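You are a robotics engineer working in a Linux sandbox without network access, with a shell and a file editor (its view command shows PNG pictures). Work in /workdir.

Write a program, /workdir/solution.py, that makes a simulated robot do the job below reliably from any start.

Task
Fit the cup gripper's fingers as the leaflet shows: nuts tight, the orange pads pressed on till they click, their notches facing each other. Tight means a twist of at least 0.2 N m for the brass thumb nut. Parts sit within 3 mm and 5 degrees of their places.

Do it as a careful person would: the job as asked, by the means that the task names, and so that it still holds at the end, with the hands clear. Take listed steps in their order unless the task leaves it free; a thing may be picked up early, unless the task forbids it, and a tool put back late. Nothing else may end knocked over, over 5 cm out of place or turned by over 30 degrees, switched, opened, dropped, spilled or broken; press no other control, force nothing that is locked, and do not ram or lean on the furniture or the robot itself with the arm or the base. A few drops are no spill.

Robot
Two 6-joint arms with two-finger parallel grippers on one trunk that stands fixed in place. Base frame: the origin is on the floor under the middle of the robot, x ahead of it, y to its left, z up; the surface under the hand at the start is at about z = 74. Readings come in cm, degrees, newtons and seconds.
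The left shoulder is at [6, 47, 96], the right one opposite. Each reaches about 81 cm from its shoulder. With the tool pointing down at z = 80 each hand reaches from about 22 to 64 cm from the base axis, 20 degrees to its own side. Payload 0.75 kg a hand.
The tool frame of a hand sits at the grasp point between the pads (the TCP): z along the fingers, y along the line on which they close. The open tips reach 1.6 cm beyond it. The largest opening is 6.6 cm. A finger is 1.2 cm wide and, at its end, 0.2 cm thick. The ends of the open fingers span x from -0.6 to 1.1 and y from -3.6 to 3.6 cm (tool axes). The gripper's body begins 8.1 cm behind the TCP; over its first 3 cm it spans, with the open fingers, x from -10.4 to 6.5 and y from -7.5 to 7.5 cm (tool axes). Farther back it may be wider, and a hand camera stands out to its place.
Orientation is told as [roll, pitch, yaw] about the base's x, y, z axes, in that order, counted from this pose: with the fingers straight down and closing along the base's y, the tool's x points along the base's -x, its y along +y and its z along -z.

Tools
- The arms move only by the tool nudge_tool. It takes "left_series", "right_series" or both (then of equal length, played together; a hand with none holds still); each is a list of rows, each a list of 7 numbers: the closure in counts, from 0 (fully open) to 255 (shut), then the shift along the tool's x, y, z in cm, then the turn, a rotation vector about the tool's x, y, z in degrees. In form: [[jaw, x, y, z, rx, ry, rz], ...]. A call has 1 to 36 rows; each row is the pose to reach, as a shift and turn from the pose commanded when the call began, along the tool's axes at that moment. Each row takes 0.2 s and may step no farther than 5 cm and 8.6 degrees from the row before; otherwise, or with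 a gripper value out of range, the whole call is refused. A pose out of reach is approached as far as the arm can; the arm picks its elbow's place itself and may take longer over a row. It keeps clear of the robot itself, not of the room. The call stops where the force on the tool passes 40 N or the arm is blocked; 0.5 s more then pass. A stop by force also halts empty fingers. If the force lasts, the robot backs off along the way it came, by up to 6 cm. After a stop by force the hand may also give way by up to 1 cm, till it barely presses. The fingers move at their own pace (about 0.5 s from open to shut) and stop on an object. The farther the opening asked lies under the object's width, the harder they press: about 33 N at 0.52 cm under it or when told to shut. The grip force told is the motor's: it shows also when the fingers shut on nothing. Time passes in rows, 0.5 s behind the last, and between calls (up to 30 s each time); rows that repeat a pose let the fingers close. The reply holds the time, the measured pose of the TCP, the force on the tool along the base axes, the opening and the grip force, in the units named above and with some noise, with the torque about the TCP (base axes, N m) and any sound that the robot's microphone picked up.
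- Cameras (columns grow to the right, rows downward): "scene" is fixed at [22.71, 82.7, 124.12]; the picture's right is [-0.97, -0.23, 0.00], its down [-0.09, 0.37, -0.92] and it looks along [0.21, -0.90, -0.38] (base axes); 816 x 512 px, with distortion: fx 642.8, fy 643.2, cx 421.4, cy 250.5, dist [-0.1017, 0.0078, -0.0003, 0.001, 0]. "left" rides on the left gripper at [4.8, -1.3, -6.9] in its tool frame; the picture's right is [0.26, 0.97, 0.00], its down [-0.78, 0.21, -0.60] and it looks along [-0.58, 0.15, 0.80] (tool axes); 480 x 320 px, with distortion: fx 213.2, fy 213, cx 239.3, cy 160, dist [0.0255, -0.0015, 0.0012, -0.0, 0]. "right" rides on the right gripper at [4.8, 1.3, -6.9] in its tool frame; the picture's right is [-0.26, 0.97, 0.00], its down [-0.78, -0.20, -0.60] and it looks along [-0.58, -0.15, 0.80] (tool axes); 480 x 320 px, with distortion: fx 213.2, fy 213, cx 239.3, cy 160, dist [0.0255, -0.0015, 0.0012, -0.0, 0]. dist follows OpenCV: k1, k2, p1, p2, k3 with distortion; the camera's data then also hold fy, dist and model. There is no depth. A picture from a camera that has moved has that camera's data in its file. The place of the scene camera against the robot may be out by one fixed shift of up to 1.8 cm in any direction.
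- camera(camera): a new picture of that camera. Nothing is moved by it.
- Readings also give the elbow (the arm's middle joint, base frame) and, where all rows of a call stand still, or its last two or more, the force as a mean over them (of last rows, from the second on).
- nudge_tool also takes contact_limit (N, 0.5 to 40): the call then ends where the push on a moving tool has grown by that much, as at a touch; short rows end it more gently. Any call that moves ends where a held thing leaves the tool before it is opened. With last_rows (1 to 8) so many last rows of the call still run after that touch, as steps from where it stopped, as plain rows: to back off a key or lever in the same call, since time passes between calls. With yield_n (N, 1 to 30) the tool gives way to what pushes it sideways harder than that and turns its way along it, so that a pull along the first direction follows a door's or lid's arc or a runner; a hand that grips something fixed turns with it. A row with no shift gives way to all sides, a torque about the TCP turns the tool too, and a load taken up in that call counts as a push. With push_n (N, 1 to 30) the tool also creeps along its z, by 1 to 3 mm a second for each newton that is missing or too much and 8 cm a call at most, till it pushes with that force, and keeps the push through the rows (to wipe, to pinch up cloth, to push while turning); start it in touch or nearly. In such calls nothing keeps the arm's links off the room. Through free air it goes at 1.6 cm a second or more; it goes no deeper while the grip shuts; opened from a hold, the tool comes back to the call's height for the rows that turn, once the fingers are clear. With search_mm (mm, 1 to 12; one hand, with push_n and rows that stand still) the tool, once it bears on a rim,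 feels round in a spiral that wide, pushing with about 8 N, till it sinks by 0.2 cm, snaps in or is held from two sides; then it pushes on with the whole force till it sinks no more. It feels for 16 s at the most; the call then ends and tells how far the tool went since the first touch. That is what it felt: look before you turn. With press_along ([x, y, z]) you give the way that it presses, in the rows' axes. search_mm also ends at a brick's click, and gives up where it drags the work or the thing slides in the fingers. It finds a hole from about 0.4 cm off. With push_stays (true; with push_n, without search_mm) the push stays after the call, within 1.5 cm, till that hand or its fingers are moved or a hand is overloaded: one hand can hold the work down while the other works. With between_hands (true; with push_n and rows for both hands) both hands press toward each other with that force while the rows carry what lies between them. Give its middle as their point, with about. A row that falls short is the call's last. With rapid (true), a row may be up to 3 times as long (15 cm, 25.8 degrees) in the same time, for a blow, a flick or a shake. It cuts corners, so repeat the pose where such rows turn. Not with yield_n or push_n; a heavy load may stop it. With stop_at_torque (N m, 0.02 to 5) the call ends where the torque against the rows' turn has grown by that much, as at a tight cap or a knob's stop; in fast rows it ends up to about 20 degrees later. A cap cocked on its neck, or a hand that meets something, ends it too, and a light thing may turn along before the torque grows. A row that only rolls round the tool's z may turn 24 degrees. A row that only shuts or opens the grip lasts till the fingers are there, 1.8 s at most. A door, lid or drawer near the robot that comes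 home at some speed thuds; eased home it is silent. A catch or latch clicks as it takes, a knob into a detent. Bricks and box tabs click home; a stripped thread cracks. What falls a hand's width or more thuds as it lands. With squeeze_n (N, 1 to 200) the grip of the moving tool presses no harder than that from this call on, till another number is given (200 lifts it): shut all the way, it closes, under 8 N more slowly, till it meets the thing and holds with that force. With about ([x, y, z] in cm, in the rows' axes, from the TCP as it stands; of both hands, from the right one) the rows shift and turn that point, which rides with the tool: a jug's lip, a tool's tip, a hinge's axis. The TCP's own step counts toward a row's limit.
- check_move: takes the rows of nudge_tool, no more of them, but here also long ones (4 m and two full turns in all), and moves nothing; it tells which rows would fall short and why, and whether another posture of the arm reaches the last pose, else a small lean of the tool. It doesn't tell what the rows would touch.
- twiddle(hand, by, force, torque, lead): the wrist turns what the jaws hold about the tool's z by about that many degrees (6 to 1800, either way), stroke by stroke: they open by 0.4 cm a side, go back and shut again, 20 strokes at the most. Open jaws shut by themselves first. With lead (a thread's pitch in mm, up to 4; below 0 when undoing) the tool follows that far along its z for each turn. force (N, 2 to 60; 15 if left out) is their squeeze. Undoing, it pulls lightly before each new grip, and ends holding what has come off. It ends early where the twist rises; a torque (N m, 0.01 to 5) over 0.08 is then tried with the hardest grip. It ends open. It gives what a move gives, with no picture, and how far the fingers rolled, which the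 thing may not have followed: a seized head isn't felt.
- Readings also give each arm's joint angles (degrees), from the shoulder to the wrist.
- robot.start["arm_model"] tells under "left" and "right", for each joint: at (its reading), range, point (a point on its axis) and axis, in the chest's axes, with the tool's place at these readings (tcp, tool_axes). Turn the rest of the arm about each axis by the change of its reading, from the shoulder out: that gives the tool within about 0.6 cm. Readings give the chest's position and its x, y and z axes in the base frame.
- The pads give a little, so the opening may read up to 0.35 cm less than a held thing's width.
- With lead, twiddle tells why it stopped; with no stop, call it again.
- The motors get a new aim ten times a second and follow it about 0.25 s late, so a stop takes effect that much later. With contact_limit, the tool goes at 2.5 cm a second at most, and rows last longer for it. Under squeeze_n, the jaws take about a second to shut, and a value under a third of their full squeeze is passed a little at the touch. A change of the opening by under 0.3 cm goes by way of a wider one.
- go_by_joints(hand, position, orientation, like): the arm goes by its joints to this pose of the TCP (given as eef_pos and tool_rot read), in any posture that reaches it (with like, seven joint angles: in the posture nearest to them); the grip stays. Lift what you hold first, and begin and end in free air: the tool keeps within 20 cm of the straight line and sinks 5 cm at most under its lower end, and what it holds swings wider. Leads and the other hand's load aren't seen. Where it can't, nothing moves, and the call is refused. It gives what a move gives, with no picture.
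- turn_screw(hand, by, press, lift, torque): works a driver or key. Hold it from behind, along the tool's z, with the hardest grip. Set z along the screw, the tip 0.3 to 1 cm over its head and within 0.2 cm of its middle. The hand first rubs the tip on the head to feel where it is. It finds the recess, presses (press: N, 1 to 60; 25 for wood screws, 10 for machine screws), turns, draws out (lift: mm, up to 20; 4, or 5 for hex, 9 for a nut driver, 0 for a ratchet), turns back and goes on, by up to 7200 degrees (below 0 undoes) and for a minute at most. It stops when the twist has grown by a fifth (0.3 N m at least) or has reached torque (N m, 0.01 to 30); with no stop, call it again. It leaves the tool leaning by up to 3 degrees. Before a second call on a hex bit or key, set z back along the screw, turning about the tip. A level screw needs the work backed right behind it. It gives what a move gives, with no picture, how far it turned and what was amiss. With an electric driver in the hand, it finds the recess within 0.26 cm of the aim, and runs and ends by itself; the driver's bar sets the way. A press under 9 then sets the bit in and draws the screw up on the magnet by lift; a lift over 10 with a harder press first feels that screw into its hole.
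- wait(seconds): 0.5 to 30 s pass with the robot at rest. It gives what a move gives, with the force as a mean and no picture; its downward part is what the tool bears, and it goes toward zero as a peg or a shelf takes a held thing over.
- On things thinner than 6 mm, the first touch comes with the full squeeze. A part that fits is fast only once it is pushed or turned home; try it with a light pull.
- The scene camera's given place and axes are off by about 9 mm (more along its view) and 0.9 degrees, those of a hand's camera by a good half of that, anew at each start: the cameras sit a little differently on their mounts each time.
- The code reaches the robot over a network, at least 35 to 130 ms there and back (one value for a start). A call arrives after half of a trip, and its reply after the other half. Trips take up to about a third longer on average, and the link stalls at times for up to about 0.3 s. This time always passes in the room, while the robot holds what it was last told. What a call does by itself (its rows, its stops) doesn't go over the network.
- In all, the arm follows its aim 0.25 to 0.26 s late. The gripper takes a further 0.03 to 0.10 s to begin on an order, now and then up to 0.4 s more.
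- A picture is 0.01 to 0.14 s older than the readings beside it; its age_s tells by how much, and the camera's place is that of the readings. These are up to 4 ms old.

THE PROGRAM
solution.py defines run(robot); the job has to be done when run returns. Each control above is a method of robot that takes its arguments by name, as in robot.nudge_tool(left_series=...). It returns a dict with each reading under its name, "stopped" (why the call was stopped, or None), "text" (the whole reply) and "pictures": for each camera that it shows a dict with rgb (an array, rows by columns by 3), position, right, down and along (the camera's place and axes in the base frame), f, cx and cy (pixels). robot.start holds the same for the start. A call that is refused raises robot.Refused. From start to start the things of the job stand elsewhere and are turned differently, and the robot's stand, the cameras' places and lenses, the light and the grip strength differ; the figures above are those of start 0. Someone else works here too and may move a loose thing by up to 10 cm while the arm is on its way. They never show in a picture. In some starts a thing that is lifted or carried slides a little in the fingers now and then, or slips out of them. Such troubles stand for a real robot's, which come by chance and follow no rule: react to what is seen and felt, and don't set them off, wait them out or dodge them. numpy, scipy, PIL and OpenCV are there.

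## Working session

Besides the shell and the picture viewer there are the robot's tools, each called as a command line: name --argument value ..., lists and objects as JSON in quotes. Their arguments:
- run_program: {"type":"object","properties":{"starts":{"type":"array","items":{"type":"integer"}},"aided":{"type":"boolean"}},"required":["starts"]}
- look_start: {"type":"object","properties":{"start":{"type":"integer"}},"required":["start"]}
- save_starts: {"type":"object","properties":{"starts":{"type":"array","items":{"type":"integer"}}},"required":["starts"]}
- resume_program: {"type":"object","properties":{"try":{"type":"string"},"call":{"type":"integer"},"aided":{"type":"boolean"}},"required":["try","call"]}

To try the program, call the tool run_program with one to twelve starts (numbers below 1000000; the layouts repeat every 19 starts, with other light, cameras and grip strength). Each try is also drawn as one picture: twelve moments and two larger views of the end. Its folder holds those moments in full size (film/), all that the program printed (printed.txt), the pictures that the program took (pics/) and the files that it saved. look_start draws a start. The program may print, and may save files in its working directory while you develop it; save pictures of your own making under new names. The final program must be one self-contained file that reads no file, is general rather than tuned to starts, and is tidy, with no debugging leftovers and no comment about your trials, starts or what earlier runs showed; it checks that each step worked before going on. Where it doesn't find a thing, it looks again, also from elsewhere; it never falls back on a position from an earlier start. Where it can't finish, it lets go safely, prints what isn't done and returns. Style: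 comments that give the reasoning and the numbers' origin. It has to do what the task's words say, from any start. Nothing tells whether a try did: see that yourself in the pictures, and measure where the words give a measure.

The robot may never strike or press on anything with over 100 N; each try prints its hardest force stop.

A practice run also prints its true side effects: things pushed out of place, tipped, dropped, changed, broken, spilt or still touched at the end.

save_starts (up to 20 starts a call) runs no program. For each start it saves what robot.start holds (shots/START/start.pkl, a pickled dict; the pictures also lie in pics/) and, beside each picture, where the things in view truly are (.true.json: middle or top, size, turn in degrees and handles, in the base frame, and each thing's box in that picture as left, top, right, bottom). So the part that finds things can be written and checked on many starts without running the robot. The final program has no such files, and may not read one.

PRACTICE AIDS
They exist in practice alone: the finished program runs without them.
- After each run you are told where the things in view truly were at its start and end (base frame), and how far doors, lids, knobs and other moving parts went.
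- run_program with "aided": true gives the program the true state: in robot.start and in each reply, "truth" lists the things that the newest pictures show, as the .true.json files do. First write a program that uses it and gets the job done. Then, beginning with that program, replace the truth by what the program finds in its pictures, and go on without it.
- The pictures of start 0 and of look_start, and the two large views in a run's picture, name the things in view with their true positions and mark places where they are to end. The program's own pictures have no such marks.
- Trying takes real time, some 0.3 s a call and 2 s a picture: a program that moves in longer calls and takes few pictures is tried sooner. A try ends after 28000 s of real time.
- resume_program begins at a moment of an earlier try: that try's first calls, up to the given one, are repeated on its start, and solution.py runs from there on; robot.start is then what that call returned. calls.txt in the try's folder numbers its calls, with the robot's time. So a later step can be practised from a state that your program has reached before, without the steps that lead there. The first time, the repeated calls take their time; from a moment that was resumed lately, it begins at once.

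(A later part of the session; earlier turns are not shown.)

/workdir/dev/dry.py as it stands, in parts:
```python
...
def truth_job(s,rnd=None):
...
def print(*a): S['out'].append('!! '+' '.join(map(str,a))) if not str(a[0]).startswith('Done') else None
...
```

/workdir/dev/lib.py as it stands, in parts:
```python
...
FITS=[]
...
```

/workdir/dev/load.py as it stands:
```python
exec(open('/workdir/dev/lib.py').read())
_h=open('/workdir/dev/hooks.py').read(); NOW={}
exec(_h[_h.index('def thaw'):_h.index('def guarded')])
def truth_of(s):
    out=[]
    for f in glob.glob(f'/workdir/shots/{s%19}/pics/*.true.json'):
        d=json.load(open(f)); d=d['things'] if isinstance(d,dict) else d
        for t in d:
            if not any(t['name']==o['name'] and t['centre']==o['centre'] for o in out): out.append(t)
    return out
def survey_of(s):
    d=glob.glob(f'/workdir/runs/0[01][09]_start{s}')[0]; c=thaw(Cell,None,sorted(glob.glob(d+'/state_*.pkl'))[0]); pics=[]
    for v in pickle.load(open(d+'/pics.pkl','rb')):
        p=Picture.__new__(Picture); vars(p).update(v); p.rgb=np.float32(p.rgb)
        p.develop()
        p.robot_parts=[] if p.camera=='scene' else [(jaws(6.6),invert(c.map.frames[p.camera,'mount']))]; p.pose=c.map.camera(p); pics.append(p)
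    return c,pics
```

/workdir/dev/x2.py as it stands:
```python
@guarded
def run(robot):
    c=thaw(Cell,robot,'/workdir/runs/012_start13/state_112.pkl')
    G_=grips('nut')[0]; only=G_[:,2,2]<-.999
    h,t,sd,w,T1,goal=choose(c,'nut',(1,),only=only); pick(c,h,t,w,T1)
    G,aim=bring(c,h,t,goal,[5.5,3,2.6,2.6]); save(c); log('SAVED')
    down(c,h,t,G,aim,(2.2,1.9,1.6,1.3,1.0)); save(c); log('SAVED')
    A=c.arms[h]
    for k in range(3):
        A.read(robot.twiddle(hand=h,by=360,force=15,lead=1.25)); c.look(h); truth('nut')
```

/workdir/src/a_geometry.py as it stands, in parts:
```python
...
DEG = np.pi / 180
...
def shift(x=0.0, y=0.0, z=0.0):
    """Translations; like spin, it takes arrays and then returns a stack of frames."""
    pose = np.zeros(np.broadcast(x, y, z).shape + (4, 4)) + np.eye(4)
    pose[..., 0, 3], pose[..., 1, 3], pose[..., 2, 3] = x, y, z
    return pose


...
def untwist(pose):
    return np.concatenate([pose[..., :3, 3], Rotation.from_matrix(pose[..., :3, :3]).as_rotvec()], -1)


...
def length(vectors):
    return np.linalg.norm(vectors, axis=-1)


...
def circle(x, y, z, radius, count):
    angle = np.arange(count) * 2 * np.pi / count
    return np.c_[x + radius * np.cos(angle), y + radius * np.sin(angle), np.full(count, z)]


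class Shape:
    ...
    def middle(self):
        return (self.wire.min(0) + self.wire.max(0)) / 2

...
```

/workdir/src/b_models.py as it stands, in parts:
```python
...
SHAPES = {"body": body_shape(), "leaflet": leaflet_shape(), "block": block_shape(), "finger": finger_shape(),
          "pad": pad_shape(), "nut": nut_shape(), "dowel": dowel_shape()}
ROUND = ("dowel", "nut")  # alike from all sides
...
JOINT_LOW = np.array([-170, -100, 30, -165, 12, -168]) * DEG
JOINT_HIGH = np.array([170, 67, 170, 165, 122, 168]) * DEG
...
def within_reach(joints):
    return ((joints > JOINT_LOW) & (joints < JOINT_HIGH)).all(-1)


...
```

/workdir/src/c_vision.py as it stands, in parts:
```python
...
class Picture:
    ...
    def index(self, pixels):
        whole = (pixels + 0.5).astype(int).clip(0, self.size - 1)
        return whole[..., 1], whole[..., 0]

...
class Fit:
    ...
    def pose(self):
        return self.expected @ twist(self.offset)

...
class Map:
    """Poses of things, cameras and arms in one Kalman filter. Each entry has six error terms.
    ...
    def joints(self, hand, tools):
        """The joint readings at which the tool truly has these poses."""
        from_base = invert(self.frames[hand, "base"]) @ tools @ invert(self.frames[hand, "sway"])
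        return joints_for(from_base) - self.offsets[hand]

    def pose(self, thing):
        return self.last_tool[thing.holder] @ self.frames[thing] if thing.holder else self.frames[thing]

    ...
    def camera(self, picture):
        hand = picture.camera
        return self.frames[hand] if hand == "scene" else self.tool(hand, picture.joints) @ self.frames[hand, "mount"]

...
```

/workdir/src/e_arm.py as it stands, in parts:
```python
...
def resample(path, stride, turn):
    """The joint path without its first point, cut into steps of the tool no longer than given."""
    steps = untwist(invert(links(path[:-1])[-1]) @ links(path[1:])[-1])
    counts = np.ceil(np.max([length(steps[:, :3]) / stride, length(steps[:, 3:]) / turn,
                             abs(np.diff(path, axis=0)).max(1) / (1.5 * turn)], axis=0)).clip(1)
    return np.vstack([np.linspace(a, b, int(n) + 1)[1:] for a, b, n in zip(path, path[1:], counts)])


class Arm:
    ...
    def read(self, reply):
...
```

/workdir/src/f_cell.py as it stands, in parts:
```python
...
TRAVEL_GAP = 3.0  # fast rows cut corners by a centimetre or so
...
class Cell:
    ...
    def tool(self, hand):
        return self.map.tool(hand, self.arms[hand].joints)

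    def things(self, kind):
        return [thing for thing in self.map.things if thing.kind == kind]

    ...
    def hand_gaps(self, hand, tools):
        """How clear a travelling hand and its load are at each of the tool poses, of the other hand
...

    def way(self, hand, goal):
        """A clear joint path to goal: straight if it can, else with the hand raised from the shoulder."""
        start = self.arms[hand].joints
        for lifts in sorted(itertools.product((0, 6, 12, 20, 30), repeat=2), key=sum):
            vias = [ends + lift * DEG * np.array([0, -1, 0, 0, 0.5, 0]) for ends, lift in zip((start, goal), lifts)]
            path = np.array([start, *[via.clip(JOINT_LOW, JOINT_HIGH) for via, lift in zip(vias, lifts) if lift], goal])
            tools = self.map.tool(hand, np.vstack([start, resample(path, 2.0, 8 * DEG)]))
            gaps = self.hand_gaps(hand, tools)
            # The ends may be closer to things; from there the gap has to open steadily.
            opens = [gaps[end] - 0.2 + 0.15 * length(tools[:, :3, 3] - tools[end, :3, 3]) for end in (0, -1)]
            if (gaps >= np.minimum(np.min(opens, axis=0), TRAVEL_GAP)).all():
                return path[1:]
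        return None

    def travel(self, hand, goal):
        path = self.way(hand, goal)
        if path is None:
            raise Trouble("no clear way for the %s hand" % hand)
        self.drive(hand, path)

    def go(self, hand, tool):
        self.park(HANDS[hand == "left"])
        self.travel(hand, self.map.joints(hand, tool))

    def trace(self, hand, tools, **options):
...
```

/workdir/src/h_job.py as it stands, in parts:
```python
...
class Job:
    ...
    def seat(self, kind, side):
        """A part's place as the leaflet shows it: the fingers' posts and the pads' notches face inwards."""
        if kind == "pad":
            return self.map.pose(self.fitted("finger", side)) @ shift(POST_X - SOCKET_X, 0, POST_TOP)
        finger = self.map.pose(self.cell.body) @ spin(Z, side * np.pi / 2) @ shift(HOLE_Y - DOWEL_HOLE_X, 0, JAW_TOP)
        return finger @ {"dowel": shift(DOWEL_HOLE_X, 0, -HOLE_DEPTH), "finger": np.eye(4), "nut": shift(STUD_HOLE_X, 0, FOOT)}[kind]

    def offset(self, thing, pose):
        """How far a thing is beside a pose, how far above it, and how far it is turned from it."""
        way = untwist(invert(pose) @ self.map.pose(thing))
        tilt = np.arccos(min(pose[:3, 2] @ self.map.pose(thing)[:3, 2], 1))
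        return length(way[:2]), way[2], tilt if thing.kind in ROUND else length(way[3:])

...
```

```bash
cd /workdir && python3 - <<'EOF'
import re
p='src/f_cell.py'; s=open(p).read()
a=s.index('    def way(self, hand, goal):'); b=s.index('    def travel(self')
s=s[:a]+'''    def way(self, hand, goal):
        """A clear joint path to goal, or None. It is straight if it can be; else the hand rises at
        the ends, straight up or from the shoulder. Failing that, the least cramped one has to do."""
        def rises(end):
            upright = self.map.joints(hand, shift(z=np.array([5, 10])) @ self.map.tool(hand, end))
            swung = (end + np.outer([6, 12, 20, 30], [0, -DEG, 0, 0, DEG / 2, 0])).clip(JOINT_LOW, JOINT_HIGH)
            return [end, *upright[within_reach(upright)], *swung]

        start, best = self.arms[hand].joints, (1.0, None)
        paths = [np.array([start, first, second, goal]) for first in rises(start) for second in rises(goal)]
        for path in sorted(paths, key=lambda path: length(np.diff(path, axis=0)).sum()):
            path = path[np.r_[True, length(np.diff(path, axis=0)) > 0]]
            tools = self.map.tool(hand, np.vstack([start, resample(path, 2.0, 8 * DEG)]))
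            gaps = self.hand_gaps(hand, tools)
            # The ends may be closer to things; from there the gap has to open steadily.
            opens = np.min([gaps[end] - 0.3 + 0.12 * length(tools[:, :3, 3] - tools[end, :3, 3]) for end in (0, -1)], axis=0)
            lack = (np.minimum(opens, TRAVEL_GAP) - gaps).max()
            if lack <= 0:
                return path[1:]
            if lack < best[0] and gaps.min() > min(gaps[0] - 0.2, gaps[-1] - 0.2, 0.8):
                best = lack, path[1:]
        return best[1]

'''+s[b:]
open(p,'w').write(s)
EOF
cat > dev/t_hard.py <<'EOF'
exec(open('/workdir/dev/dry.py').read().split("if __name__")[0])
for s in map(int,sys.argv[1:]):
    j=truth_job(s)
    builtins.print(s,[(t.kind[:3],*j.map.middle(t)[:2].round(1).tolist(),round(float(np.degrees(np.arctan2(j.map.pose(t)[1,0],j.map.pose(t)[0,0]))))) for t in j.map.things])
EOF
python3 dev/t_hard.py $(seq 0 18)
```

```text
0 [('dow', 56.5, 24.5, 107), ('fin', 35.0, 27.6, 105), ('dow', 28.2, 16.4, -146), ('fin', 31.1, -4.3, 0), ('nut', 41.1, -18.3, 63), ('pad', 41.5, 10.9, -42), ('nut', 49.0, -19.9, 39), ('pad', 60.4, 6.0, 147), ('blo', 46.8, 19.5, 0), ('bod', 50.3, -2.0, 0), ('lea', 73.1, -3.5, -3)]
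1 [('dow', 42.4, -2.5, -83), ('fin', 34.4, -1.5, -86), ('dow', 32.6, 32.9, 15), ('fin', 54.6, -3.7, 2), ('nut', 54.9, 21.1, -117), ('pad', 43.3, -19.6, -100), ('nut', 36.9, 28.3, 177), ('pad', 27.6, 3.0, 29), ('blo', 41.8, 34.5, 0), ('bod', 45.3, 13.0, 0), ('lea', 70.8, 14.8, 1)]
2 [('dow', 36.4, -5.5, 74), ('fin', 31.0, -27.3, -179), ('dow', 37.6, 6.4, -96), ('fin', 50.2, -20.3, -49), ('nut', 30.7, -4.7, 110), ('pad', 38.2, -15.9, -131), ('nut', 23.7, -6.7, 66), ('pad', 32.2, 15.2, 101), ('blo', 41.8, 19.5, 0), ('bod', 45.3, -2.0, 0), ('lea', 67.1, -9.2, 1)]
3 [('dow', 43.5, -15.0, -140), ('fin', 45.8, -33.4, -29), ('dow', 59.6, 26.3, -134), ('fin', 35.6, -20.2, 1), ('nut', 34.5, -11.7, 47), ('pad', 36.2, 4.7, -119), ('nut', 27.6, -12.0, -100), ('pad', 39.0, 10.9, 139), ('blo', 46.8, 19.5, 0), ('bod', 50.3, -2.0, 0), ('lea', 74.0, -11.5, -6)]
4 [('dow', 26.7, 33.2, -95), ('fin', 39.3, -11.8, -129), ('dow', 61.7, 24.0, 64), ('fin', 40.2, -24.6, 155), ('nut', 58.8, -17.9, 161), ('pad', 58.2, -4.0, -124), ('nut', 34.9, 7.3, 176), ('pad', 35.9, 2.5, -93), ('blo', 46.8, 29.5, 0), ('bod', 50.3, 8.0, 0), ('lea', 73.1, -2.6, 7)]
5 [('dow', 42.5, 0.7, -48), ('fin', 44.7, -19.5, -85), ('dow', 41.9, 4.0, -118), ('fin', 60.8, -28.0, -91), ('nut', 55.7, -31.3, -13), ('pad', 54.1, -39.4, -71), ('nut', 43.0, -5.9, 170), ('pad', 47.8, 1.5, -89), ('blo', 51.8, 9.5, 0), ('bod', 55.3, -12.0, 0), ('lea', 80.0, -11.5, 1)]
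6 [('dow', 41.2, 20.1, -120), ('fin', 36.8, -19.1, -118), ('dow', 62.2, 30.9, 44), ('fin', 39.4, 11.5, -38), ('nut', 55.8, 17.9, 15), ('pad', 44.8, -6.2, -113), ('nut', 48.8, -28.0, 163), ('pad', 41.5, 32.3, -45), ('blo', 51.8, 24.5, 0), ('bod', 55.3, 3.0, 0), ('lea', 74.3, 11.7, -6)]
7 [('dow', 50.6, 14.7, 152), ('fin', 64.9, 7.4, 91), ('dow', 40.3, 1.8, -86), ('fin', 45.3, 3.7, 86), ('nut', 39.6, -8.9, 178), ('pad', 33.4, -19.0, 2), ('nut', 47.9, -8.5, -122), ('pad', 61.4, 17.9, -168), ('blo', 51.8, 24.5, 0), ('bod', 55.3, 3.0, 0), ('lea', 78.3, 5.4, -2)]
8 [('dow', 42.3, -7.4, 0), ('fin', 35.9, 19.6, -61), ('dow', 66.4, 24.1, 160), ('fin', 44.1, 7.2, -101), ('nut', 48.4, -27.6, 136), ('pad', 54.8, -18.8, -37), ('nut', 51.6, -12.4, -158), ('pad', 37.7, 2.9, 109), ('blo', 51.8, 24.5, 0), ('bod', 55.3, 3.0, 0), ('lea', 76.5, -3.7, -7)]
9 [('dow', 37.8, -11.3, -139), ('fin', 62.0, -16.0, -22), ('dow', 37.0, 26.6, -7), ('fin', 30.3, -0.7, -54), ('nut', 41.8, -10.1, 13), ('pad', 34.8, -32.5, 172), ('nut', 41.6, -22.6, 156), ('pad', 29.9, 10.5, -163), ('blo', 46.8, 19.5, 0), ('bod', 50.3, -2.0, 0), ('lea', 65.0, 10.3, 1)]
10 [('dow', 45.6, 6.7, 158), ('fin', 28.0, 5.4, -97), ('dow', 37.9, 18.0, -31), ('fin', 37.9, 6.8, 93), ('nut', 35.1, -24.4, -2), ('pad', 42.4, -20.3, -110), ('nut', 29.0, -21.7, 131), ('pad', 55.5, 22.7, -103), ('lea', 67.0, -19.1, -2), ('blo', 46.8, 14.5, 0), ('bod', 50.3, -7.0, 0)]
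11 [('dow', 59.4, -6.8, -112), ('fin', 34.1, -18.6, 2), ('dow', 28.5, 15.5, 170), ('fin', 34.4, 0.8, -56), ('nut', 36.8, -27.5, 99), ('pad', 30.2, -28.9, 91), ('nut', 54.8, -27.4, -143), ('pad', 46.0, 20.8, 4), ('blo', 46.8, 9.5, 0), ('bod', 50.3, -12.0, 0), ('lea', 71.3, -20.6, -2)]
12 [('dow', 37.6, 4.0, 91), ('fin', 36.8, -21.1, 101), ('dow', 35.5, 9.1, 2), ('fin', 30.4, 17.5, -98), ('nut', 25.6, 8.5, -4), ('pad', 29.8, -14.6, -88), ('nut', 44.5, -26.0, 174), ('pad', 46.3, -12.1, 29), ('blo', 41.8, 24.5, 0), ('bod', 45.3, 3.0, 0), ('lea', 70.3, 5.7, 0)]
13 [('dow', 54.0, 15.4, 136), ('fin', 40.6, -33.0, 147), ('dow', 26.0, 7.0, -50), ('fin', 34.8, 9.3, -156), ('nut', 34.5, -20.9, -19), ('pad', 35.6, -13.1, -124), ('nut', 24.4, 11.8, 88), ('pad', 30.6, 25.3, 7), ('blo', 41.8, 19.5, 0), ('bod', 45.3, -2.0, 0), ('lea', 65.8, -12.5, -5)]
14 [('dow', 51.5, 19.9, -21), ('fin', 44.6, -1.0, 94), ('dow', 34.2, -3.9, 18), ('fin', 33.9, -21.6, -95), ('nut', 47.7, 7.7, 135), ('pad', 50.8, -35.4, 102), ('nut', 43.0, -12.1, 13), ('pad', 40.2, 8.8, -95), ('blo', 51.8, 14.5, 0), ('bod', 55.3, -7.0, 0), ('lea', 75.1, 2.2, 11)]
15 [('dow', 30.8, 23.6, -49), ('fin', 35.5, -6.7, 59), ('dow', 45.4, -5.1, -5), ('fin', 38.6, 7.9, -69), ('nut', 44.9, -21.4, -149), ('pad', 28.4, -26.2, -133), ('nut', 46.5, -15.1, 98), ('pad', 52.2, 27.4, -134), ('blo', 46.8, 19.5, 0), ('bod', 50.3, -2.0, 0), ('lea', 72.0, 10.0, 8)]
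16 [('dow', 40.4, 24.4, 134), ('fin', 41.4, -9.3, 13), ('dow', 41.1, 30.8, 83), ('fin', 40.6, 14.7, -124), ('nut', 56.4, -17.8, -169), ('pad', 40.6, -2.1, 23), ('nut', 44.7, -19.9, 23), ('pad', 32.0, 1.1, 48), ('blo', 51.8, 24.5, 0), ('bod', 55.3, 3.0, 0), ('lea', 74.0, 7.6, 6)]
17 [('dow', 38.7, 6.1, 154), ('fin', 28.5, -11.7, 114), ('dow', 44.4, 28.2, 72), ('fin', 26.9, 15.1, -169), ('nut', 33.1, -1.3, 179), ('pad', 45.5, -26.3, -66), ('nut', 25.8, -24.1, -124), ('pad', 58.7, 21.6, -173), ('blo', 41.8, 14.5, 0), ('bod', 45.3, -7.0, 0), ('lea', 68.2, -12.3, 5)]
18 [('dow', 36.1, 12.3, -112), ('fin', 44.0, 7.1, -47), ('dow', 46.5, -4.2, 125), ('fin', 63.7, 30.3, 154), ('nut', 49.5, -20.1, 10), ('pad', 42.6, -9.1, 130), ('nut', 38.2, -17.8, -133), ('pad', 32.4, -2.1, -141), ('blo', 51.8, 24.5, 0), ('bod', 55.3, 3.0, 0), ('lea', 78.2, -0.5, 3)]
```

```bash
cd /workdir && mkdir -p dev/old && mv dev/x1.py dev/x2.py dev/x3.py dev/x4.py dev/xlib.py dev/x_survey.py dev/xbase.py dev/old/ && cp dev/hooks.py dev/old/hooks_v1.py && sed -i 's#/workdir/dev/hooks.py#/workdir/dev/old/hooks_v1.py#' dev/load.py && cat > dev/hooks.py <<'EOF'


# ======== development hooks (not in the final program)
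import pickle, time, traceback, sys, json, warnings, builtins
warnings.filterwarnings('ignore','Gimbal')
np.set_printoptions(suppress=True,linewidth=220,precision=2)
LOG=open('log.txt','w'); REC=[]; FITS=[]; T0=time.time(); NOW={'t':0,'n':0,'truth':{}}
def log(*a):
    builtins.print('[%d %.0f]'%(NOW['n'],NOW['t']),*a,file=LOG,flush=True)
def print(*a):
    log('!!',*a)
    if sys.exc_info()[0]: log('!! at',' < '.join(f.name for f in traceback.extract_tb(sys.exc_info()[2])[::-1]))
    builtins.print(*a)
class Spy:
    def __init__(s,r): s.r=r; s.start=r.start; s.Refused=r.Refused; NOW['truth']=r.start.get('truth')
    def __getattr__(s,name):
        def call(**kw):
            o=getattr(s.r,name)(**kw); NOW['n']+=1; NOW['t']=o.get('time_s',NOW['t'])
            if o.get('truth'): NOW['truth']=o['truth']
            REC.append((name,kw,{k:v for k,v in o.items() if k!='pictures'}))
            extra=[l for l in o['text'].split('\n') if l and not l.startswith(('time_s','left_','right_','chest','left joints','right joints','truth'))]
            if name!='camera':
                h=kw.get('hand') or ('left' if 'left_series' in kw else 'right')
                log('  ',name[:5],h[0],len(kw.get(h+'_series',[])),{k[:5]:v for k,v in kw.items() if 'series' not in k and k!='hand'} or '',o.get(h+'_eef_pos'),'F',o.get(h+'_ft_force'),'M',o.get(h+'_moment'),'w',o.get(h+'_grip_width'),*extra,*([o['stopped']] if o['stopped'] and not any(o['stopped'] in e for e in extra) else []))
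            elif o.get('heard'): log('   heard',o['heard'])
            return o
        return call
def dots(im,uv,col,s):
    for u in uv: cv2.circle(im,(int(round((u[0]+.5)*s*4-2)),int(round((u[1]+.5)*s*4-2))),3,col,-1,cv2.LINE_AA,2)
_fit=Map.fit
def _logfit(self,p,t,*a,**k):
    f=_fit(self,p,t,*a,**k); f.kind=(t.kind.upper() if t is self.target else t.kind) if t else 'jaws'; FITS.append(f); return f
Map.fit=_logfit
_study=Map.study
def _logstudy(self,camera,*a,**k):
    FITS.clear(); p=_study(self,camera,*a,**k); s=2
    log('  pic',camera[0],' '.join('%s:%d/%.2f/%.1f/%.1f'%(f.kind[:2],f.count,f.match,f.blur,f.surprise) for f in FITS if f.match and (f.kind.isupper() or f.kind=='body' or not f.good)))
    im=cv2.resize(p.rgb[...,::-1].clip(0,255).astype(np.uint8),None,fx=s,fy=s,interpolation=cv2.INTER_CUBIC)
    for f in FITS:
        if f.match and f.kind!='jaws': dots(im,f.pixels[f.hits],(0,255,0),s); dots(im,f.pixels[~f.hits],(0,0,255),s)
    cv2.imwrite('fit_%03d_%s.jpg'%(NOW['n'],camera),im); return p
Map.study=_logstudy
def deg(R): return np.degrees(Rotation.from_matrix(R[:3,:3]).as_euler('xyz'))
NAMES={'dowel':'steel dowel','finger':'gripper finger','nut':'brass thumb nut','pad':'finger pad','block':'dowel block'}
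def tell(m,t):
    c=m.middle(t); tr=[x for x in NOW['truth'] or [] if x['name']==NAMES.get(t.kind)]; x=min(tr,key=lambda x:length(c-x['centre'])) if tr else None
    return '%s %s %s %s'%(t.kind,t.holder or '',c,deg(m.pose(t)).round(1))+(' TRUE %s %s %s'%(x['centre'],x['yaw'],x['tilt']) if x and length(c-x['centre'])<5 else '')
def show(m):
    for t in m.things: log('   ',tell(m,t))
class Pk(pickle.Pickler):
    def persistent_id(s,o):
        if isinstance(o,Spy): return ('robot',)
        if isinstance(o,type) and globals().get(o.__name__) is o: return ('g',o.__name__)
        if isinstance(o,Shape): return next((('s',k) for k,v in SHAPES.items() if v is o),None)
        if isinstance(o,np.ndarray) and o.size>100000: return ('none',)
def load_job(path,robot):
    class U(pickle.Unpickler):
        def persistent_load(s,p): return robot if p[0]=='robot' else globals()[p[1]] if p[0]=='g' else SHAPES[p[1]] if p[0]=='s' else None
    NOW['n'],job=U(open(path,'rb')).load(); return job
def wrap(cls,name,before=None,after=None):
    f=getattr(cls,name)
    def g(self,*a,**k):
        if before: before(self,*a,**k)
        r=f(self,*a,**k)
        if after: after(self,r,*a,**k)
        return r
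    setattr(cls,name,g)
def _lean(T): return np.degrees(np.arccos(-T[2,2].clip(-1,1)))
def _save(j,kind): Pk(open('state_%03d.pkl'%NOW['n'],'wb')).dump((NOW['n'],j)); log('== advance',kind,'cpu %.0f'%time.process_time())
wrap(Job,'advance',_save)
wrap(Cell,'take_stock',None,lambda c,r:show(c.map))
wrap(Cell,'find',lambda c,k:log('= find',k),lambda c,r,k:[log('= found',tell(c.map,t)) for t in c.things(k)])
wrap(Cell,'confirm',None,lambda c,r,t:log('= confirm',r,tell(c.map,t)))
wrap(Cell,'search',None,lambda c,r,k,*a,**kw:log('  search',k,'%.2f'%r[0],None if r[1] is None else r[1][:3,3]))
wrap(Job,'pick',lambda j,m:log('= pick',m.hand,tell(j.map,m.thing),'cost %.1f'%m.cost,'pinch',m.point,m.width,'lean %.0f'%_lean(j.map.pose(m.thing)@m.twin@m.hold),'skew %.0f'%(0 if m.thing.kind in ROUND else length(untwist(m.twin)[3:])/DEG),'station',None if m.station is None else m.station[:3,3]))
wrap(Job,'check_hold',None,lambda j,r,t:log('    held',tell(j.map,t)))
wrap(Job,'insert',lambda j,t,s:log('= insert',t.kind,j.seat(t.kind,s)[:3,3]),lambda j,r,t,s:log('= inserted',tell(j.map,t),np.array(j.offset(t,j.seat(t.kind,s)))*[1,1,1/DEG]))
wrap(Job,'set_down',lambda j,t,s:log('= set_down',t.kind),lambda j,r,t,s:log('= set',tell(j.map,t)))
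wrap(Job,'slide_home',lambda j,t,g,e:log('    slide from',np.array(j.offset(t,g()))*[1,1,1/DEG]),lambda j,r,t,g,e:log('    slid to',np.array(j.offset(t,g()))*[1,1,1/DEG]))
wrap(Job,'tighten',lambda j,t:log('= tighten',tell(j.map,t)),lambda j,r,t:log('= tightened',tell(j.map,t),j.offset(t,j.seat('nut',t.side))[1]))
wrap(Planner,'stroke',None,lambda p,r,*a:log('= stroke',r[0],'lean %.0f'%_lean(r[1][0]),len(r[1])*7.5))
RESUME=None
_run=run
def run(robot):
    robot=Spy(robot)
    try:
        if RESUME:
            job=load_job(RESUME,robot); Cell.take_stock=lambda c:None; Job.__init__=lambda j,r:vars(j).update(vars(job))
        _run(robot)
    except BaseException: log(traceback.format_exc()); builtins.print(traceback.format_exc()[-300:])
    finally: pickle.dump(REC,open('rec.pkl','wb')); log('real %.0f s cpu %.0f s'%(time.time()-T0,time.process_time()))
EOF
echo "" > dev/none.py; dev/build.sh dev/none.py; export OMP_NUM_THREADS=1 OPENBLAS_NUM_THREADS=1; (python3 dev/dry.py 13 17 > /tmp/w1.txt 2>&1 &); python3 dev/dry.py 12 3 > /tmp/w2.txt 2>&1; sleep 10; cat /tmp/w1.txt /tmp/w2.txt
```

```text
1836 solution.py
13 d:l 0.3 15 | d:r 0.3 15 | f:l 0.9 22v | f:r 0.5 15v | n:r 0.4 0 | [r 8 300] | n:l 0.4 0 | [l 0 300] | p:l 0.8 22v | p:r 1.2 15 sim 510 cpu 65
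17 d:l 0.7 15 | d:r 1.4 23v | f:l 1.4 15v | f:r 0.3 0 | n:l 0.8 8 | [l 15 142] | n:r 0.5 0 | [r 0 300] | p:l 1.9 30v | p:r 0.8 22v sim 580 cpu 64
12 d:l 5.0 30 | d:l 0.0 0 | f:r 0.8 22v | f:l 0.4 7v | n:r 0.5 0 | [r 0 300] | n:l 0.4 0 | [l 0 300] | p:r 1.5 22v | p:r 12.3 45v SKEW24 | !! Trying again, since no clear way for the right hand | p:l 1.1 7 sim 552 cpu 76
3 d:l 0.6 15 | d:r 0.5 15 | f:r 2.1 38v | f:r 1.0 22v | n:l 1.7 15 | [l 15 142] | n:r 0.6 7 | [r 0 300] | p:l 4.1 45v | p:r 1.6 22 sim 569 cpu 53
```

run_program --starts '[13,3,17,10]' --aided true

```text
start 13: the program ran to its end; ended at 351 s after 143 calls; force stops 0; side effects: none; picture: runs/017_start13/film.png
truly, at the start (base frame, cm): steel dowel middle [54.0, 15.4, 76.2], turned 136.0 degrees; gripper finger middle [40.6, -33.0, 78.0], turned 147.0 degrees; steel dowel middle [26.0, 7.0, 76.2], turned -50.0 degrees; gripper finger middle [34.8, 9.3, 78.0], turned -156.0 degrees; brass thumb nut middle [34.5, -20.9, 74.8], turned -19.0 degrees; finger pad middle [35.6, -13.1, 75.5], turned -124.0 degrees; brass thumb nut middle [24.4, 11.8, 74.8], turned 88.0 degrees; finger pad middle [30.6, 25.3, 75.5], turned 7.0 degrees; dowel block middle [41.8, 19.5, 75.1], turned -90.0 degrees; leaflet middle [67.7, -12.7, 87.3], turned -95.0 degrees
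truly, at the end (base frame, cm): steel dowel middle [45.3, 4.2, 84.6], turned 146.0 degrees; gripper finger middle [40.6, -33.0, 78.0], turned 147.0 degrees; gripper finger middle [34.8, 9.3, 78.0], turned -156.0 degrees; brass thumb nut middle [34.5, -20.9, 74.8], turned -19.0 degrees; finger pad middle [35.6, -13.1, 75.5], turned -124.0 degrees; brass thumb nut middle [24.4, 11.8, 74.8], turned 88.0 degrees; finger pad middle [30.6, 25.3, 75.5], turned 7.0 degrees; red coupler middle [44.4, 51.5, 74.9], turned 0.0 degrees; scrap tray middle [41.3, -58.0, 75.6], turned -90.0 degrees
Trying again, since the dowel is not in the fingers as it was
Trying again, since stopped in row 4 (left hand): the held thing left the tool; the commanded pose is now the measured one
Trying again, since the dowel has been moved
Trying again, since no dowel can be brought to its place
Trying again, since no dowel can be brought to its place
Trying again, since no dowel can be brought to its place
Trying again, since no dowel can be brought to its place
Trying again, since no dowel can be brought to its place
Trying again, since no dowel can be brought to its place
Trying again, since no dowel can be brought to its place
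Trying again, since no dowel can be brought to its place
Giving up, since no dowel can be brought to its place
Not done: dowel (left), finger (left), finger (right), nut (left), nut (right), pad (left), pad (right)

start 3: the program ran to its end; ended at 3705 s after 1669 calls; force stops 1, the hardest at 40 N; side effects: none; picture: runs/017_start3/film.png
truly, at the start (base frame, cm): steel dowel middle [43.5, -15.0, 76.2], turned -140.0 degrees; gripper finger middle [45.8, -33.4, 78.0], turned -29.0 degrees; steel dowel middle [59.6, 26.3, 76.2], turned -134.0 degrees; gripper finger middle [35.6, -20.2, 78.0], turned 1.0 degrees; brass thumb nut middle [34.5, -11.7, 74.8], turned 47.0 degrees; finger pad middle [36.2, 4.7, 75.5], turned -119.0 degrees; brass thumb nut middle [27.6, -12.0, 74.8], turned -100.0 degrees; finger pad middle [39.0, 10.9, 75.5], turned 139.0 degrees; dowel block middle [46.8, 19.5, 75.1], turned -90.0 degrees
truly, at the end (base frame, cm): gripper finger middle [50.4, -9.7, 88.0], turned -90.0 degrees; steel dowel middle [50.3, 4.2, 84.6], turned -167.0 degrees; gripper finger middle [50.3, 5.7, 88.0], turned 90.0 degrees; brass thumb nut middle [50.3, -13.0, 86.0], turned -3.0 degrees; finger pad middle [50.4, -5.1, 92.1], turned -90.0 degrees; brass thumb nut middle [50.3, 9.0, 86.0], turned -92.0 degrees; finger pad middle [50.3, 1.1, 92.1], turned 90.0 degrees; scrap tray middle [46.3, -58.0, 75.6], turned -90.0 degrees
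Trying again, since the grip on the finger missed
Trying again, since the grip on the finger missed
Trying again, since the nut doesn't run down
Trying again, since the nut doesn't run down
Trying again, since the nut doesn't run down
Trying again, since the nut doesn't run down
Trying again, since the nut doesn't run down
Trying again, since stopped in row 19 (right hand): the held thing left the tool; the commanded pose is now the measured one
Trying again, since stopped in row 20 (right hand): the force on the tool passed its limit at 40 N (the readings are from after the stop); the commanded pose is now the measured one
Trying again, since stopped in row 3 (right hand): the held thing left the tool; the commanded pose is now the measured one
Done: dowels and fingers seated, nuts tight, pads clicked on.

start 17: the program ran to its end; ended at 1426 s after 695 calls; force stops 0; side effects: gp finger0 is still touched; picture: runs/017_start17/film.png
truly, at the start (base frame, cm): steel dowel middle [38.7, 6.1, 76.2], turned 154.0 degrees; gripper finger middle [28.5, -11.7, 78.0], turned 114.0 degrees; steel dowel middle [44.4, 28.2, 76.2], turned 72.0 degrees; gripper finger middle [26.9, 15.1, 78.0], turned -169.0 degrees; brass thumb nut middle [33.1, -1.3, 74.8], turned 179.0 degrees; finger pad middle [45.5, -26.3, 75.5], turned -66.0 degrees; brass thumb nut middle [25.8, -24.1, 74.8], turned -124.0 degrees; finger pad middle [58.7, 21.6, 75.5], turned -173.0 degrees; dowel block middle [41.8, 14.5, 75.1], turned -90.0 degrees; leaflet middle [70.1, -12.1, 87.3], turned -85.0 degrees
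truly, at the end (base frame, cm): steel dowel middle [45.3, -13.2, 84.6], turned 21.0 degrees; gripper finger middle [41.1, -47.0, 115.4], turned 0.0 degrees; steel dowel middle [45.9, 1.1, 84.6], turned -111.0 degrees; gripper finger middle [45.3, -14.7, 88.0], turned -89.0 degrees; brass thumb nut middle [33.1, -1.3, 74.8], turned 179.0 degrees; finger pad middle [45.5, -26.3, 75.5], turned -66.0 degrees; brass thumb nut middle [25.8, -24.1, 74.8], turned -124.0 degrees; finger pad middle [58.7, 21.6, 75.5], turned -173.0 degrees; red coupler middle [44.4, 46.5, 74.9], turned 0.0 degrees; scrap tray middle [41.3, -63.0, 75.6], turned -90.0 degrees
Trying again, since the dowel doesn't go on
Trying again, since the grip on the finger missed
Trying again, since the grip on the finger missed
Trying again, since the grip on the finger missed
Trying again, since the finger is not where it was
Trying again, since the finger doesn't go on
Trying again, since the finger doesn't sit right
Trying again, since the finger is not where it was
Trying again, since the finger doesn't sit right
Trying again, since the finger is not in the fingers as it was
Trying again, since the finger is not in the fingers as it was
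Trying again, since the finger is not in the fingers as it was
Giving up, since the finger is not in the fingers as it was
While clearing away: the finger is not in the fingers as it was
Not done: finger (right), nut (left), nut (right), pad (left), pad (right)

start 10: the program ran to its end; ended at 869 s after 482 calls; force stops 0; side effects: none; picture: runs/017_start10/film.png
truly, at the start (base frame, cm): steel dowel middle [45.6, 6.7, 76.2], turned 158.0 degrees; gripper finger middle [28.0, 5.4, 78.0], turned -97.0 degrees; steel dowel middle [37.9, 18.0, 76.2], turned -31.0 degrees; gripper finger middle [37.9, 6.8, 78.0], turned 93.0 degrees; brass thumb nut middle [35.1, -24.4, 74.8], turned -2.0 degrees; finger pad middle [42.4, -20.3, 75.5], turned -110.0 degrees; brass thumb nut middle [29.0, -21.7, 74.8], turned 131.0 degrees; finger pad middle [55.5, 22.7, 75.5], turned -103.0 degrees; leaflet middle [68.9, -19.2, 87.3], turned -92.0 degrees; dowel block middle [46.8, 14.5, 75.1], turned -90.0 degrees; scrap tray middle [46.3, -63.0, 75.6], turned -90.0 degrees
truly, at the end (base frame, cm): gripper finger middle [50.3, -14.8, 88.0], turned -90.0 degrees; steel dowel middle [50.3, -0.8, 84.6], turned 56.0 degrees; gripper finger middle [50.3, 0.7, 88.0], turned 90.0 degrees; brass thumb nut middle [50.3, -18.0, 86.0], turned -87.0 degrees; finger pad middle [50.3, -10.2, 92.1], turned -90.0 degrees; brass thumb nut middle [50.3, 4.0, 86.0], turned -107.0 degrees; finger pad middle [50.3, -3.8, 92.1], turned 90.0 degrees; scrap tray middle [46.3, -63.0, 75.6], turned -90.0 degrees
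Done: dowels and fingers seated, nuts tight, pads clicked on.
```

```bash
cd /workdir; tail -1 runs/017_start*/log.txt; grep -n "" runs/017_start13/log.txt | sed -n '/== advance/,$p' | cut -c1-210 | sed -n 1,125p
```

```text
52:[28 52] == advance dowel cpu 82
53:[28 52] = pick left dowel  [54.65 15.09 76.2 ] [0. 0. 0.] TRUE [54.0, 15.4, 76.2] 136.0 0 cost 0.4 pinch [0.  0.  3.6] 1.2 lean 15 skew 0 station None
54:[29 88]    nudge r 22  [39.56, -45.35, 113.74] F [3.0, 0.3, 2.7] M [0.02, 0.05, 0.06] w 6.59
55:[30 89]    nudge r 2  [37.19, -47.19, 114.93] F [3.2, 0.3, 1.9] M [-0.04, -0.01, 0.03] w 6.59
56:[31 93]    nudge l 16  [53.06, 16.54, 85.16] F [-4.2, 3.2, 0.8] M [0.08, 0.08, 0.02] w 6.62
57:[32 93]   pic l bo:134/0.87/1.6/2.1 DO:38/0.72/6.7/0.1
58:[33 95]    nudge l 2  [53.24, 16.41, 85.16] F [-1.2, 1.6, 1.0] M [0.07, 0.09, -0.05] w 2.52
59:[34 96]    nudge l 5  [53.99, 15.89, 81.16] F [-5.1, 3.4, 0.8] M [0.02, 0.03, -0.04] w 2.52
60:[35 96]   pic l bo:111/0.72/0.9/1.5 DO:52/0.72/0.7/0.4
61:[36 98]    nudge l 5  [54.23, 15.09, 78.25] F [-5.4, 3.2, 2.3] M [0.04, 0.02, -0.03] w 2.52
62:[37 98]   pic l bo:61/0.84/0.7/0.3 DO:67/0.68/0.7/0.4
63:[38 100]    nudge l 2  [54.36, 15.01, 78.24] F [-5.3, 3.3, 1.2] M [-0.05, -0.03, -0.02] w 1.03
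64:[39 101]    nudge l 3  [54.34, 14.96, 80.43] F [0.3, -0.4, -3.7] M [0.0, -0.07, 0.01] w 1.03
65:[40 102]    nudge l 3  [53.82, 15.31, 83.17] F [5.9, -4.1, -1.6] M [-0.02, -0.02, -0.04] w 1.03
66:[41 102]   pic l bo:149/0.77/1.1/0.9 le:43/0.61/7.1/1.4 DO:56/0.51/1.6/0.8 DO:50/0.63/7.5/0.6 DO:55/0.62/10.9/0.3
67:[41 102]     held dowel left [53.97 15.28 81.12] [ -0.1   0.3 134.8] TRUE [53.4, 15.6, 81.1] 136.0 1
68:[41 102] = insert dowel [45.95  3.87 82.4 ]
69:[42 107]    nudge l 11  [45.34, 4.48, 93.71] F [-5.6, 5.2, -1.0] M [0.01, 0.0, -0.04] w 1.03
70:[43 107]   pic l bo:476/0.85/0.9/0.9 DO:56/0.66/0.8/0.4
71:[43 107]     held dowel left [45.17  4.42 91.62] [ -0.3   0.5 135.1] TRUE [44.6, 4.7, 91.7] 136.0 1
72:[44 110]    nudge l 7  [45.96, 3.95, 89.13] F [0.8, 0.0, 1.1] M [0.03, 0.06, 0.04] w 1.03
73:[45 110]   pic l bo:474/0.80/0.7/1.3 DO:56/0.52/0.7/0.6 DO:55/0.50/7.4/0.4 DO:57/0.66/10.9/0.8
74:[45 110]     held dowel left [45.73  3.89 86.94] [  0.9 -10.5 134.9] TRUE [45.2, 4.1, 87.1] 136.0 1
75:[46 112]    nudge l 2  [45.73, 4.25, 88.65] F [4.9, -5.8, -0.8] M [0.01, 0.0, -0.06] w 1.03
76:[47 112]   pic l bo:462/0.78/0.8/0.9 DO:57/0.42/0.8/0.5 DO:60/0.48/7.1/1.1 DO:60/0.45/10.5/0.6
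77:[47 112]     held dowel left [46.06  4.11 86.5 ] [ -0.   -0.3 135.2] TRUE [45.5, 4.3, 86.7] 137.0 9
78:[48 114]    nudge l 1  [45.68, 4.13, 88.72] F [4.2, -4.4, -0.9] M [0.02, 0.08, 0.02] w 1.03
79:[49 114]   pic l bo:454/0.77/0.3/1.3 DO:57/0.39/0.8/0.3 DO:64/0.55/7.2/2.1 DO:56/0.39/12.8/1.9
80:[49 114]     held dowel left [45.37  4.27 86.97] [  0.3  -0.1 135.1] TRUE [45.5, 4.2, 86.8] 136.0 10
81:[50 117]    nudge l 2  [46.22, 3.52, 88.49] F [-4.3, 5.0, -0.5] M [-0.05, 0.01, 0.0] w 1.03
82:[51 117]   pic l bo:426/0.77/0.5/2.1 DO:64/0.34/0.9/0.3 DO:60/0.43/7.7/1.3 DO:69/0.45/11.3/0.8
83:[51 117]     held dowel left [45.92  3.68 86.73] [ -0.1   0.1 134.4] TRUE [46.0, 3.6, 86.5] 136.0 10
84:[51 117]     slide from [0.22 2.13 0.15]
85:[52 120]    nudge l 3  [46.34, 3.53, 88.19] F [0.9, -1.7, 6.6] M [0.09, 0.15, -0.01] w 1.03
86:[53 121]    nudge l 3  [46.4, 3.47, 88.19] F [1.1, 0.1, 8.1] M [0.11, 0.18, -0.02] w 1.03
87:[54 127]    nudge l 25  [46.36, 3.52, 88.18] F [4.1, -4.6, 1.1] M [0.04, -0.03, 0.06] w 1.03
88:[55 132]    nudge l 25  [46.39, 3.55, 88.17] F [4.3, -5.0, 1.6] M [0.09, 0.02, 0.0] w 1.03
89:[55 132]     slid to [0.27 1.78 0.89]
90:[56 132]   pic l bo:421/0.79/0.5/1.9 DO:64/0.34/1.1/0.7 DO:60/0.56/7.7/1.2 DO:67/0.39/13.7/0.8
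91:[56 132]     held dowel left [46.53  3.5  86.2 ] [  0.6   0.1 135. ] TRUE [46.2, 3.6, 86.2] 136.0 9
92:[57 135]    nudge l 2  [46.47, 3.56, 89.15] F [1.0, -0.7, -3.3] M [-0.02, -0.04, 0.02] w 1.03
93:[58 135]   pic l bo:393/0.77/0.4/3.4 DO:59/0.61/1.0/0.5
94:[58 135]     held dowel left [46.63  3.47 87.14] [  0.7  -0.2 135.1] TRUE [46.2, 3.6, 87.3] 136.0 9
95:[59 137]    nudge l 2  [45.71, 4.05, 89.28] F [4.1, -6.2, -2.0] M [0.04, 0.07, -0.01] w 1.03
96:[60 137]   pic l bo:421/0.78/0.4/2.7 DO:59/0.51/0.9/0.4 DO:65/0.52/7.1/1.9 DO:58/0.62/10.3/1.3
97:[60 137]     held dowel left [45.98  3.95 87.21] [  0.5   0.  135.1] TRUE [45.5, 4.1, 87.3] 136.0 9
98:[61 139]    nudge l 1  [45.6, 3.9, 89.16] F [0.4, -0.9, 0.3] M [0.11, 0.03, 0.0] w 1.03
99:[62 139]   pic l bo:431/0.80/0.3/1.8 DO:60/0.45/0.8/0.2 DO:52/0.49/7.1/0.2 DO:58/0.52/10.4/1.1
100:[62 139]     held dowel left [45.86  3.77 87.06] [  0.    0.2 134.9] TRUE [45.4, 4.0, 87.2] 136.0 10
101:[63 142]    nudge l 1  [45.53, 3.87, 88.93] F [-0.1, -1.5, 1.0] M [0.05, 0.07, 0.08] w 1.03
102:[64 142]   pic l bo:441/0.78/0.3/1.6 DO:60/0.44/0.8/0.2 DO:54/0.46/7.1/0.2 DO:54/0.52/10.4/2.1
103:[64 142]     held dowel left [45.83  3.78 86.79] [  0.1   0.2 134.8] TRUE [45.4, 4.0, 86.9] 136.0 10
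104:[65 144]    nudge l 1  [45.74, 3.9, 88.82] F [-4.4, 5.4, 0.2] M [-0.03, -0.03, -0.03] w 1.03
105:[66 144]   pic l bo:440/0.80/0.3/0.7 DO:60/0.47/0.8/0.2 DO:68/0.44/7.2/2.5 DO:65/0.57/10.5/1.0
106:[66 144]     held dowel left [46.02  3.82 86.67] [ -0.2  -0.2 135. ] TRUE [45.6, 4.0, 86.8] 136.0 10
107:[66 144]     slide from [0.14 2.07 0.26]
108:[67 146]    nudge l 3  [45.69, 3.9, 88.16] F [0.6, -0.1, 4.1] M [0.09, 0.14, 0.03] w 1.03
109:[68 148]    nudge l 3  [45.77, 3.84, 88.19] F [-2.3, 4.3, 8.6] M [0.13, 0.16, 0.01] w 1.03
110:[69 153]    nudge l 25  [45.67, 3.69, 88.17] F [0.2, -1.3, 2.2] M [-0.08, -0.05, 0.02] w 1.03
111:[70 159]    nudge l 25  [45.72, 3.71, 88.16] F [4.1, -5.6, 2.0] M [-0.01, -0.01, -0.02] w 1.03
112:[70 159]     slid to [0.35 1.41 0.92]
113:[71 159]   pic l bo:450/0.81/0.6/1.7 DO:60/0.33/0.8/0.6 DO:65/0.42/7.2/1.2 DO:65/0.56/10.5/0.7
114:[71 159]     held dowel left [45.86  3.8  86.16] [ -1.8  -5.5 135.3] TRUE [45.5, 3.9, 86.2] 137.0 5
115:[72 162]    nudge l 3  [45.74, 3.69, 88.85] F [0.3, -0.6, -2.0] M [-0.04, -0.05, 0.03] w 1.03
116:[73 162]   pic l bo:425/0.77/0.4/2.5 DO:63/0.37/0.8/0.2 DO:63/0.50/7.1/1.2 DO:43/0.27/12.4/3.3
117:[73 162]     held dowel left [45.8   3.85 86.28] [ -1.7  -5.7 135.2] TRUE [45.5, 3.9, 86.9] 136.0 5
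118:[74 164]    nudge l 2  [45.22, 3.78, 89.53] F [3.7, -6.1, -1.5] M [0.03, 0.0, 0.02] w 1.03
119:[75 164]   pic l bo:373/0.81/0.6/0.7 DO:64/0.27/0.9/0.4 DO:57/0.44/7.0/1.2 DO:29/0.53/12.8/8.0
120:[75 164]     held dowel left [45.75  3.64 87.52] [  0.   -0.3 134.6] TRUE [45.2, 3.9, 87.7] 136.0 10
121:[76 167]    nudge l 2  [45.32, 3.88, 89.04] F [0.0, 0.8, 0.7] M [0.03, -0.04, -0.03] w 1.03
122:[77 167]   pic l bo:396/0.78/0.4/1.8 DO:56/0.54/1.1/0.9 DO:55/0.55/7.1/0.7 DO:58/0.62/10.4/1.2
123:[77 167]     held dowel left [45.99  3.69 86.98] [ -0.1   1.3 134.8] TRUE [45.4, 4.0, 87.1] 136.0 10
124:[78 169]    nudge l 1  [45.24, 3.97, 88.85] F [-5.1, 3.6, -0.6] M [-0.08, -0.05, 0.03] w 1.03
125:[79 169]   pic l bo:414/0.78/0.4/1.2 DO:56/0.44/0.8/0.2 DO:58/0.44/7.1/0.3 DO:68/0.50/10.4/1.6
126:[79 169]     held dowel left [45.86  3.78 86.77] [  0.2   0.2 135.1] TRUE [45.2, 4.1, 87.0] 137.0 9
127:[80 171]    nudge l 1  [45.33, 4.04, 88.92] F [-3.7, 4.0, -0.9] M [-0.07, 0.01, 0.03] w 1.03
128:[81 171]   pic l bo:412/0.79/0.3/1.4 DO:57/0.50/0.8/0.3 DO:69/0.47/7.0/2.6 DO:68/0.61/10.4/1.5
129:[81 171]     held dowel left [45.9   3.85 86.83] [  0.    0.2 134.9] TRUE [45.3, 4.1, 87.0] 137.0 9
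130:[81 171]     slide from [0.08 2.23 0.17]
131:[82 174]    nudge l 3  [45.29, 4.21, 88.19] F [-0.8, 0.7, 1.7] M [0.07, 0.04, -0.02] w 1.03
132:[83 175]    nudge l 3  [45.46, 4.01, 88.02] F [-2.8, 2.4, 5.0] M [-0.09, -0.02, -0.02] w 1.03
133:[84 181]    nudge l 25  [45.46, 3.93, 88.07] F [1.7, -4.0, 1.3] M [0.07, 0.03, 0.04] w 1.03
134:[85 186]    nudge l 25  [45.18, 4.22, 87.27] F [3.2, -4.3, -1.7] M [0.08, 0.14, -0.01] w 1.02
135:[86 188]    nudge l 3  [45.25, 4.11, 86.78] F [1.0, -0.2, 1.8] M [0.08, -0.01, 0.06] w 1.02
136:[86 188]     slid to [0.04 0.08 0.65]
137:[87 188]   pic l bo:499/0.75/0.8/0.7 DO:35/0.21/0.7/0.5 DO:40/0.30/7.5/3.3 DO:36/0.36/9.5/0.8
138:[87 188] !! Trying again, since the dowel is not in the fingers as it was
139:[87 188] !! at check_hold < g < insert < g < advance < g < work
140:[88 190]    nudge l 4  [44.6, 4.95, 90.61] F [1.5, -0.5, 1.2] M [0.04, 0.02, -0.04] w 0.0 stopped in row 4 (left hand): the held thing left the tool; the commanded pose is now the measured one
141:[88 190] !! Trying again, since stopped in row 4 (left hand): the held thing left the tool; the commanded pose is now the measured one
142:[88 190] !! at drive < trace < straight < free_hands < work
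143:[88 190] == advance dowel cpu 132
144:[88 190] = find dowel
145:[89 193]    nudge l 10  [41.05, 11.56, 93.39] F [-5.0, 4.3, -0.5] M [-0.04, -0.05, 0.04] w 0.0
146:[90 195]    nudge l 2  [41.07, 11.64, 93.41] F [-2.6, 2.3, -0.8] M [0.01, 0.06, 0.06] w 6.58
147:[91 195]   pic l bo:559/0.79/0.6/1.2
148:[92 197]    nudge l 4  [44.26, 9.77, 97.39] F [-6.7, 5.7, -1.9] M [-0.01, -0.08, -0.05] w 6.58
149:[93 197]   pic l bo:560/0.82/0.5/0.7
150:[94 199]    nudge l 4  [49.39, 18.07, 92.01] F [7.1, -5.5, 0.5] M [0.0, 0.09, 0.03] w 6.58
151:[95 199]   pic l bo:174/0.82/0.6/1.7
152:[96 201]    nudge l 8  [46.81, 14.98, 102.39] F [-3.8, 4.0, -1.8] M [-0.07, -0.06, -0.01] w 6.58
153:[97 201]   pic l bo:435/0.88/0.6/2.3
154:[98 207]    nudge l 20  [36.77, 47.09, 115.01] F [2.0, -0.9, 2.3] M [0.09, 0.04, -0.05] w 6.58
155:[99 211]    nudge r 21  [48.55, -21.58, 99.02] F [-4.8, -1.8, -1.3] M [0.06, 0.01, -0.1] w 6.59
156:[100 213]    nudge r 5  [46.85, -14.13, 92.99] F [-4.5, -3.5, -1.0] M [-0.04, 0.03, -0.06] w 6.59
157:[101 213]   pic r bo:643/0.83/0.9/1.2
158:[102 217]    nudge r 15  [38.88, -14.06, 98.87] F [4.2, 2.2, 0.7] M [-0.04, -0.06, 0.06] w 6.59
159:[103 217]   pic r bo:342/0.87/0.7/0.7
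160:[103 217]   search dowel 0.14 [40.95 -1.73 74.6 ]
161:[104 226]    nudge r 6  [36.77, -6.66, 91.51] F [-3.6, -4.8, -0.5] M [0.03, 0.05, -0.06] w 6.59
162:[105 226]   pic r bo:361/0.89/1.0/1.0
163:[105 226] = confirm True dowel  [40.91 -1.95 76.8 ] [-0. -0.  0.]
164:[105 226] = found dowel  [26.68  6.74 76.18] [-0.1  0.1 -0. ] TRUE [26.0, 7.0, 76.2] -50.0 0
165:[105 226] = found dowel  [40.91 -1.95 76.8 ] [-0. -0.  0.]
166:[105 226] = pick left dowel  [26.68  6.74 76.18] [-0.1  0.1 -0. ] TRUE [26.0, 7.0, 76.2] -50.0 0 cost 0.5 pinch [0.  0.  3.6] 1.2 lean 15 skew 0 station None
167:[106 257]    nudge r 18  [36.9, -46.52, 114.99] F [2.5, 0.0, 3.1] M [0.01, -0.08, 0.07] w 6.59
168:[107 261]    nudge l 17  [25.4, 8.18, 85.02] F [-0.9, 0.7, 1.7] M [0.08, 0.02, 0.02] w 6.58
169:[108 261]   pic l bo:436/0.79/0.6/1.0 DO:39/0.48/1.5/1.0 DO:39/0.56/6.9/0.3 DO:39/0.57/8.2/0.3 do:29/0.22/0.7/0.4
170:[109 263]    nudge l 2  [25.4, 8.11, 84.91] F [0.0, -0.9, 1.5] M [0.06, -0.03, -0.02] w 2.48
171:[110 264]    nudge l 4  [25.98, 7.35, 81.11] F [-1.8, 3.4, 2.1] M [0.03, 0.05, -0.03] w 2.48
172:[111 264]   pic l bo:253/0.84/0.4/1.0 DO:52/0.46/0.6/0.4 DO:52/0.50/8.4/0.2 DO:52/0.50/10.1/0.2 do:31/0.20/0.8/0.4
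173:[112 267]    nudge l 5  [26.44, 6.95, 78.36] F [-2.5, 2.8, 0.3] M [0.07, 0.06, -0.01] w 2.48
174:[113 267]   pic l bo:202/0.76/0.4/1.9 DO:68/0.47/0.6/0.5 DO:68/0.58/10.1/0.3 DO:68/0.55/12.1/0.3 do:34/0.21/0.9/0.5
175:[114 269]    nudge l 2  [26.54, 6.89, 78.37] F [-2.3, 3.8, 1.6] M [-0.06, 0.04, -0.01] w 1.03
176:[115 270]    nudge l 3  [26.57, 6.87, 80.69] F [0.0, 0.0, -3.3] M [-0.05, -0.01, 0.03] w 1.03tail: option used in invalid context -- 1
```

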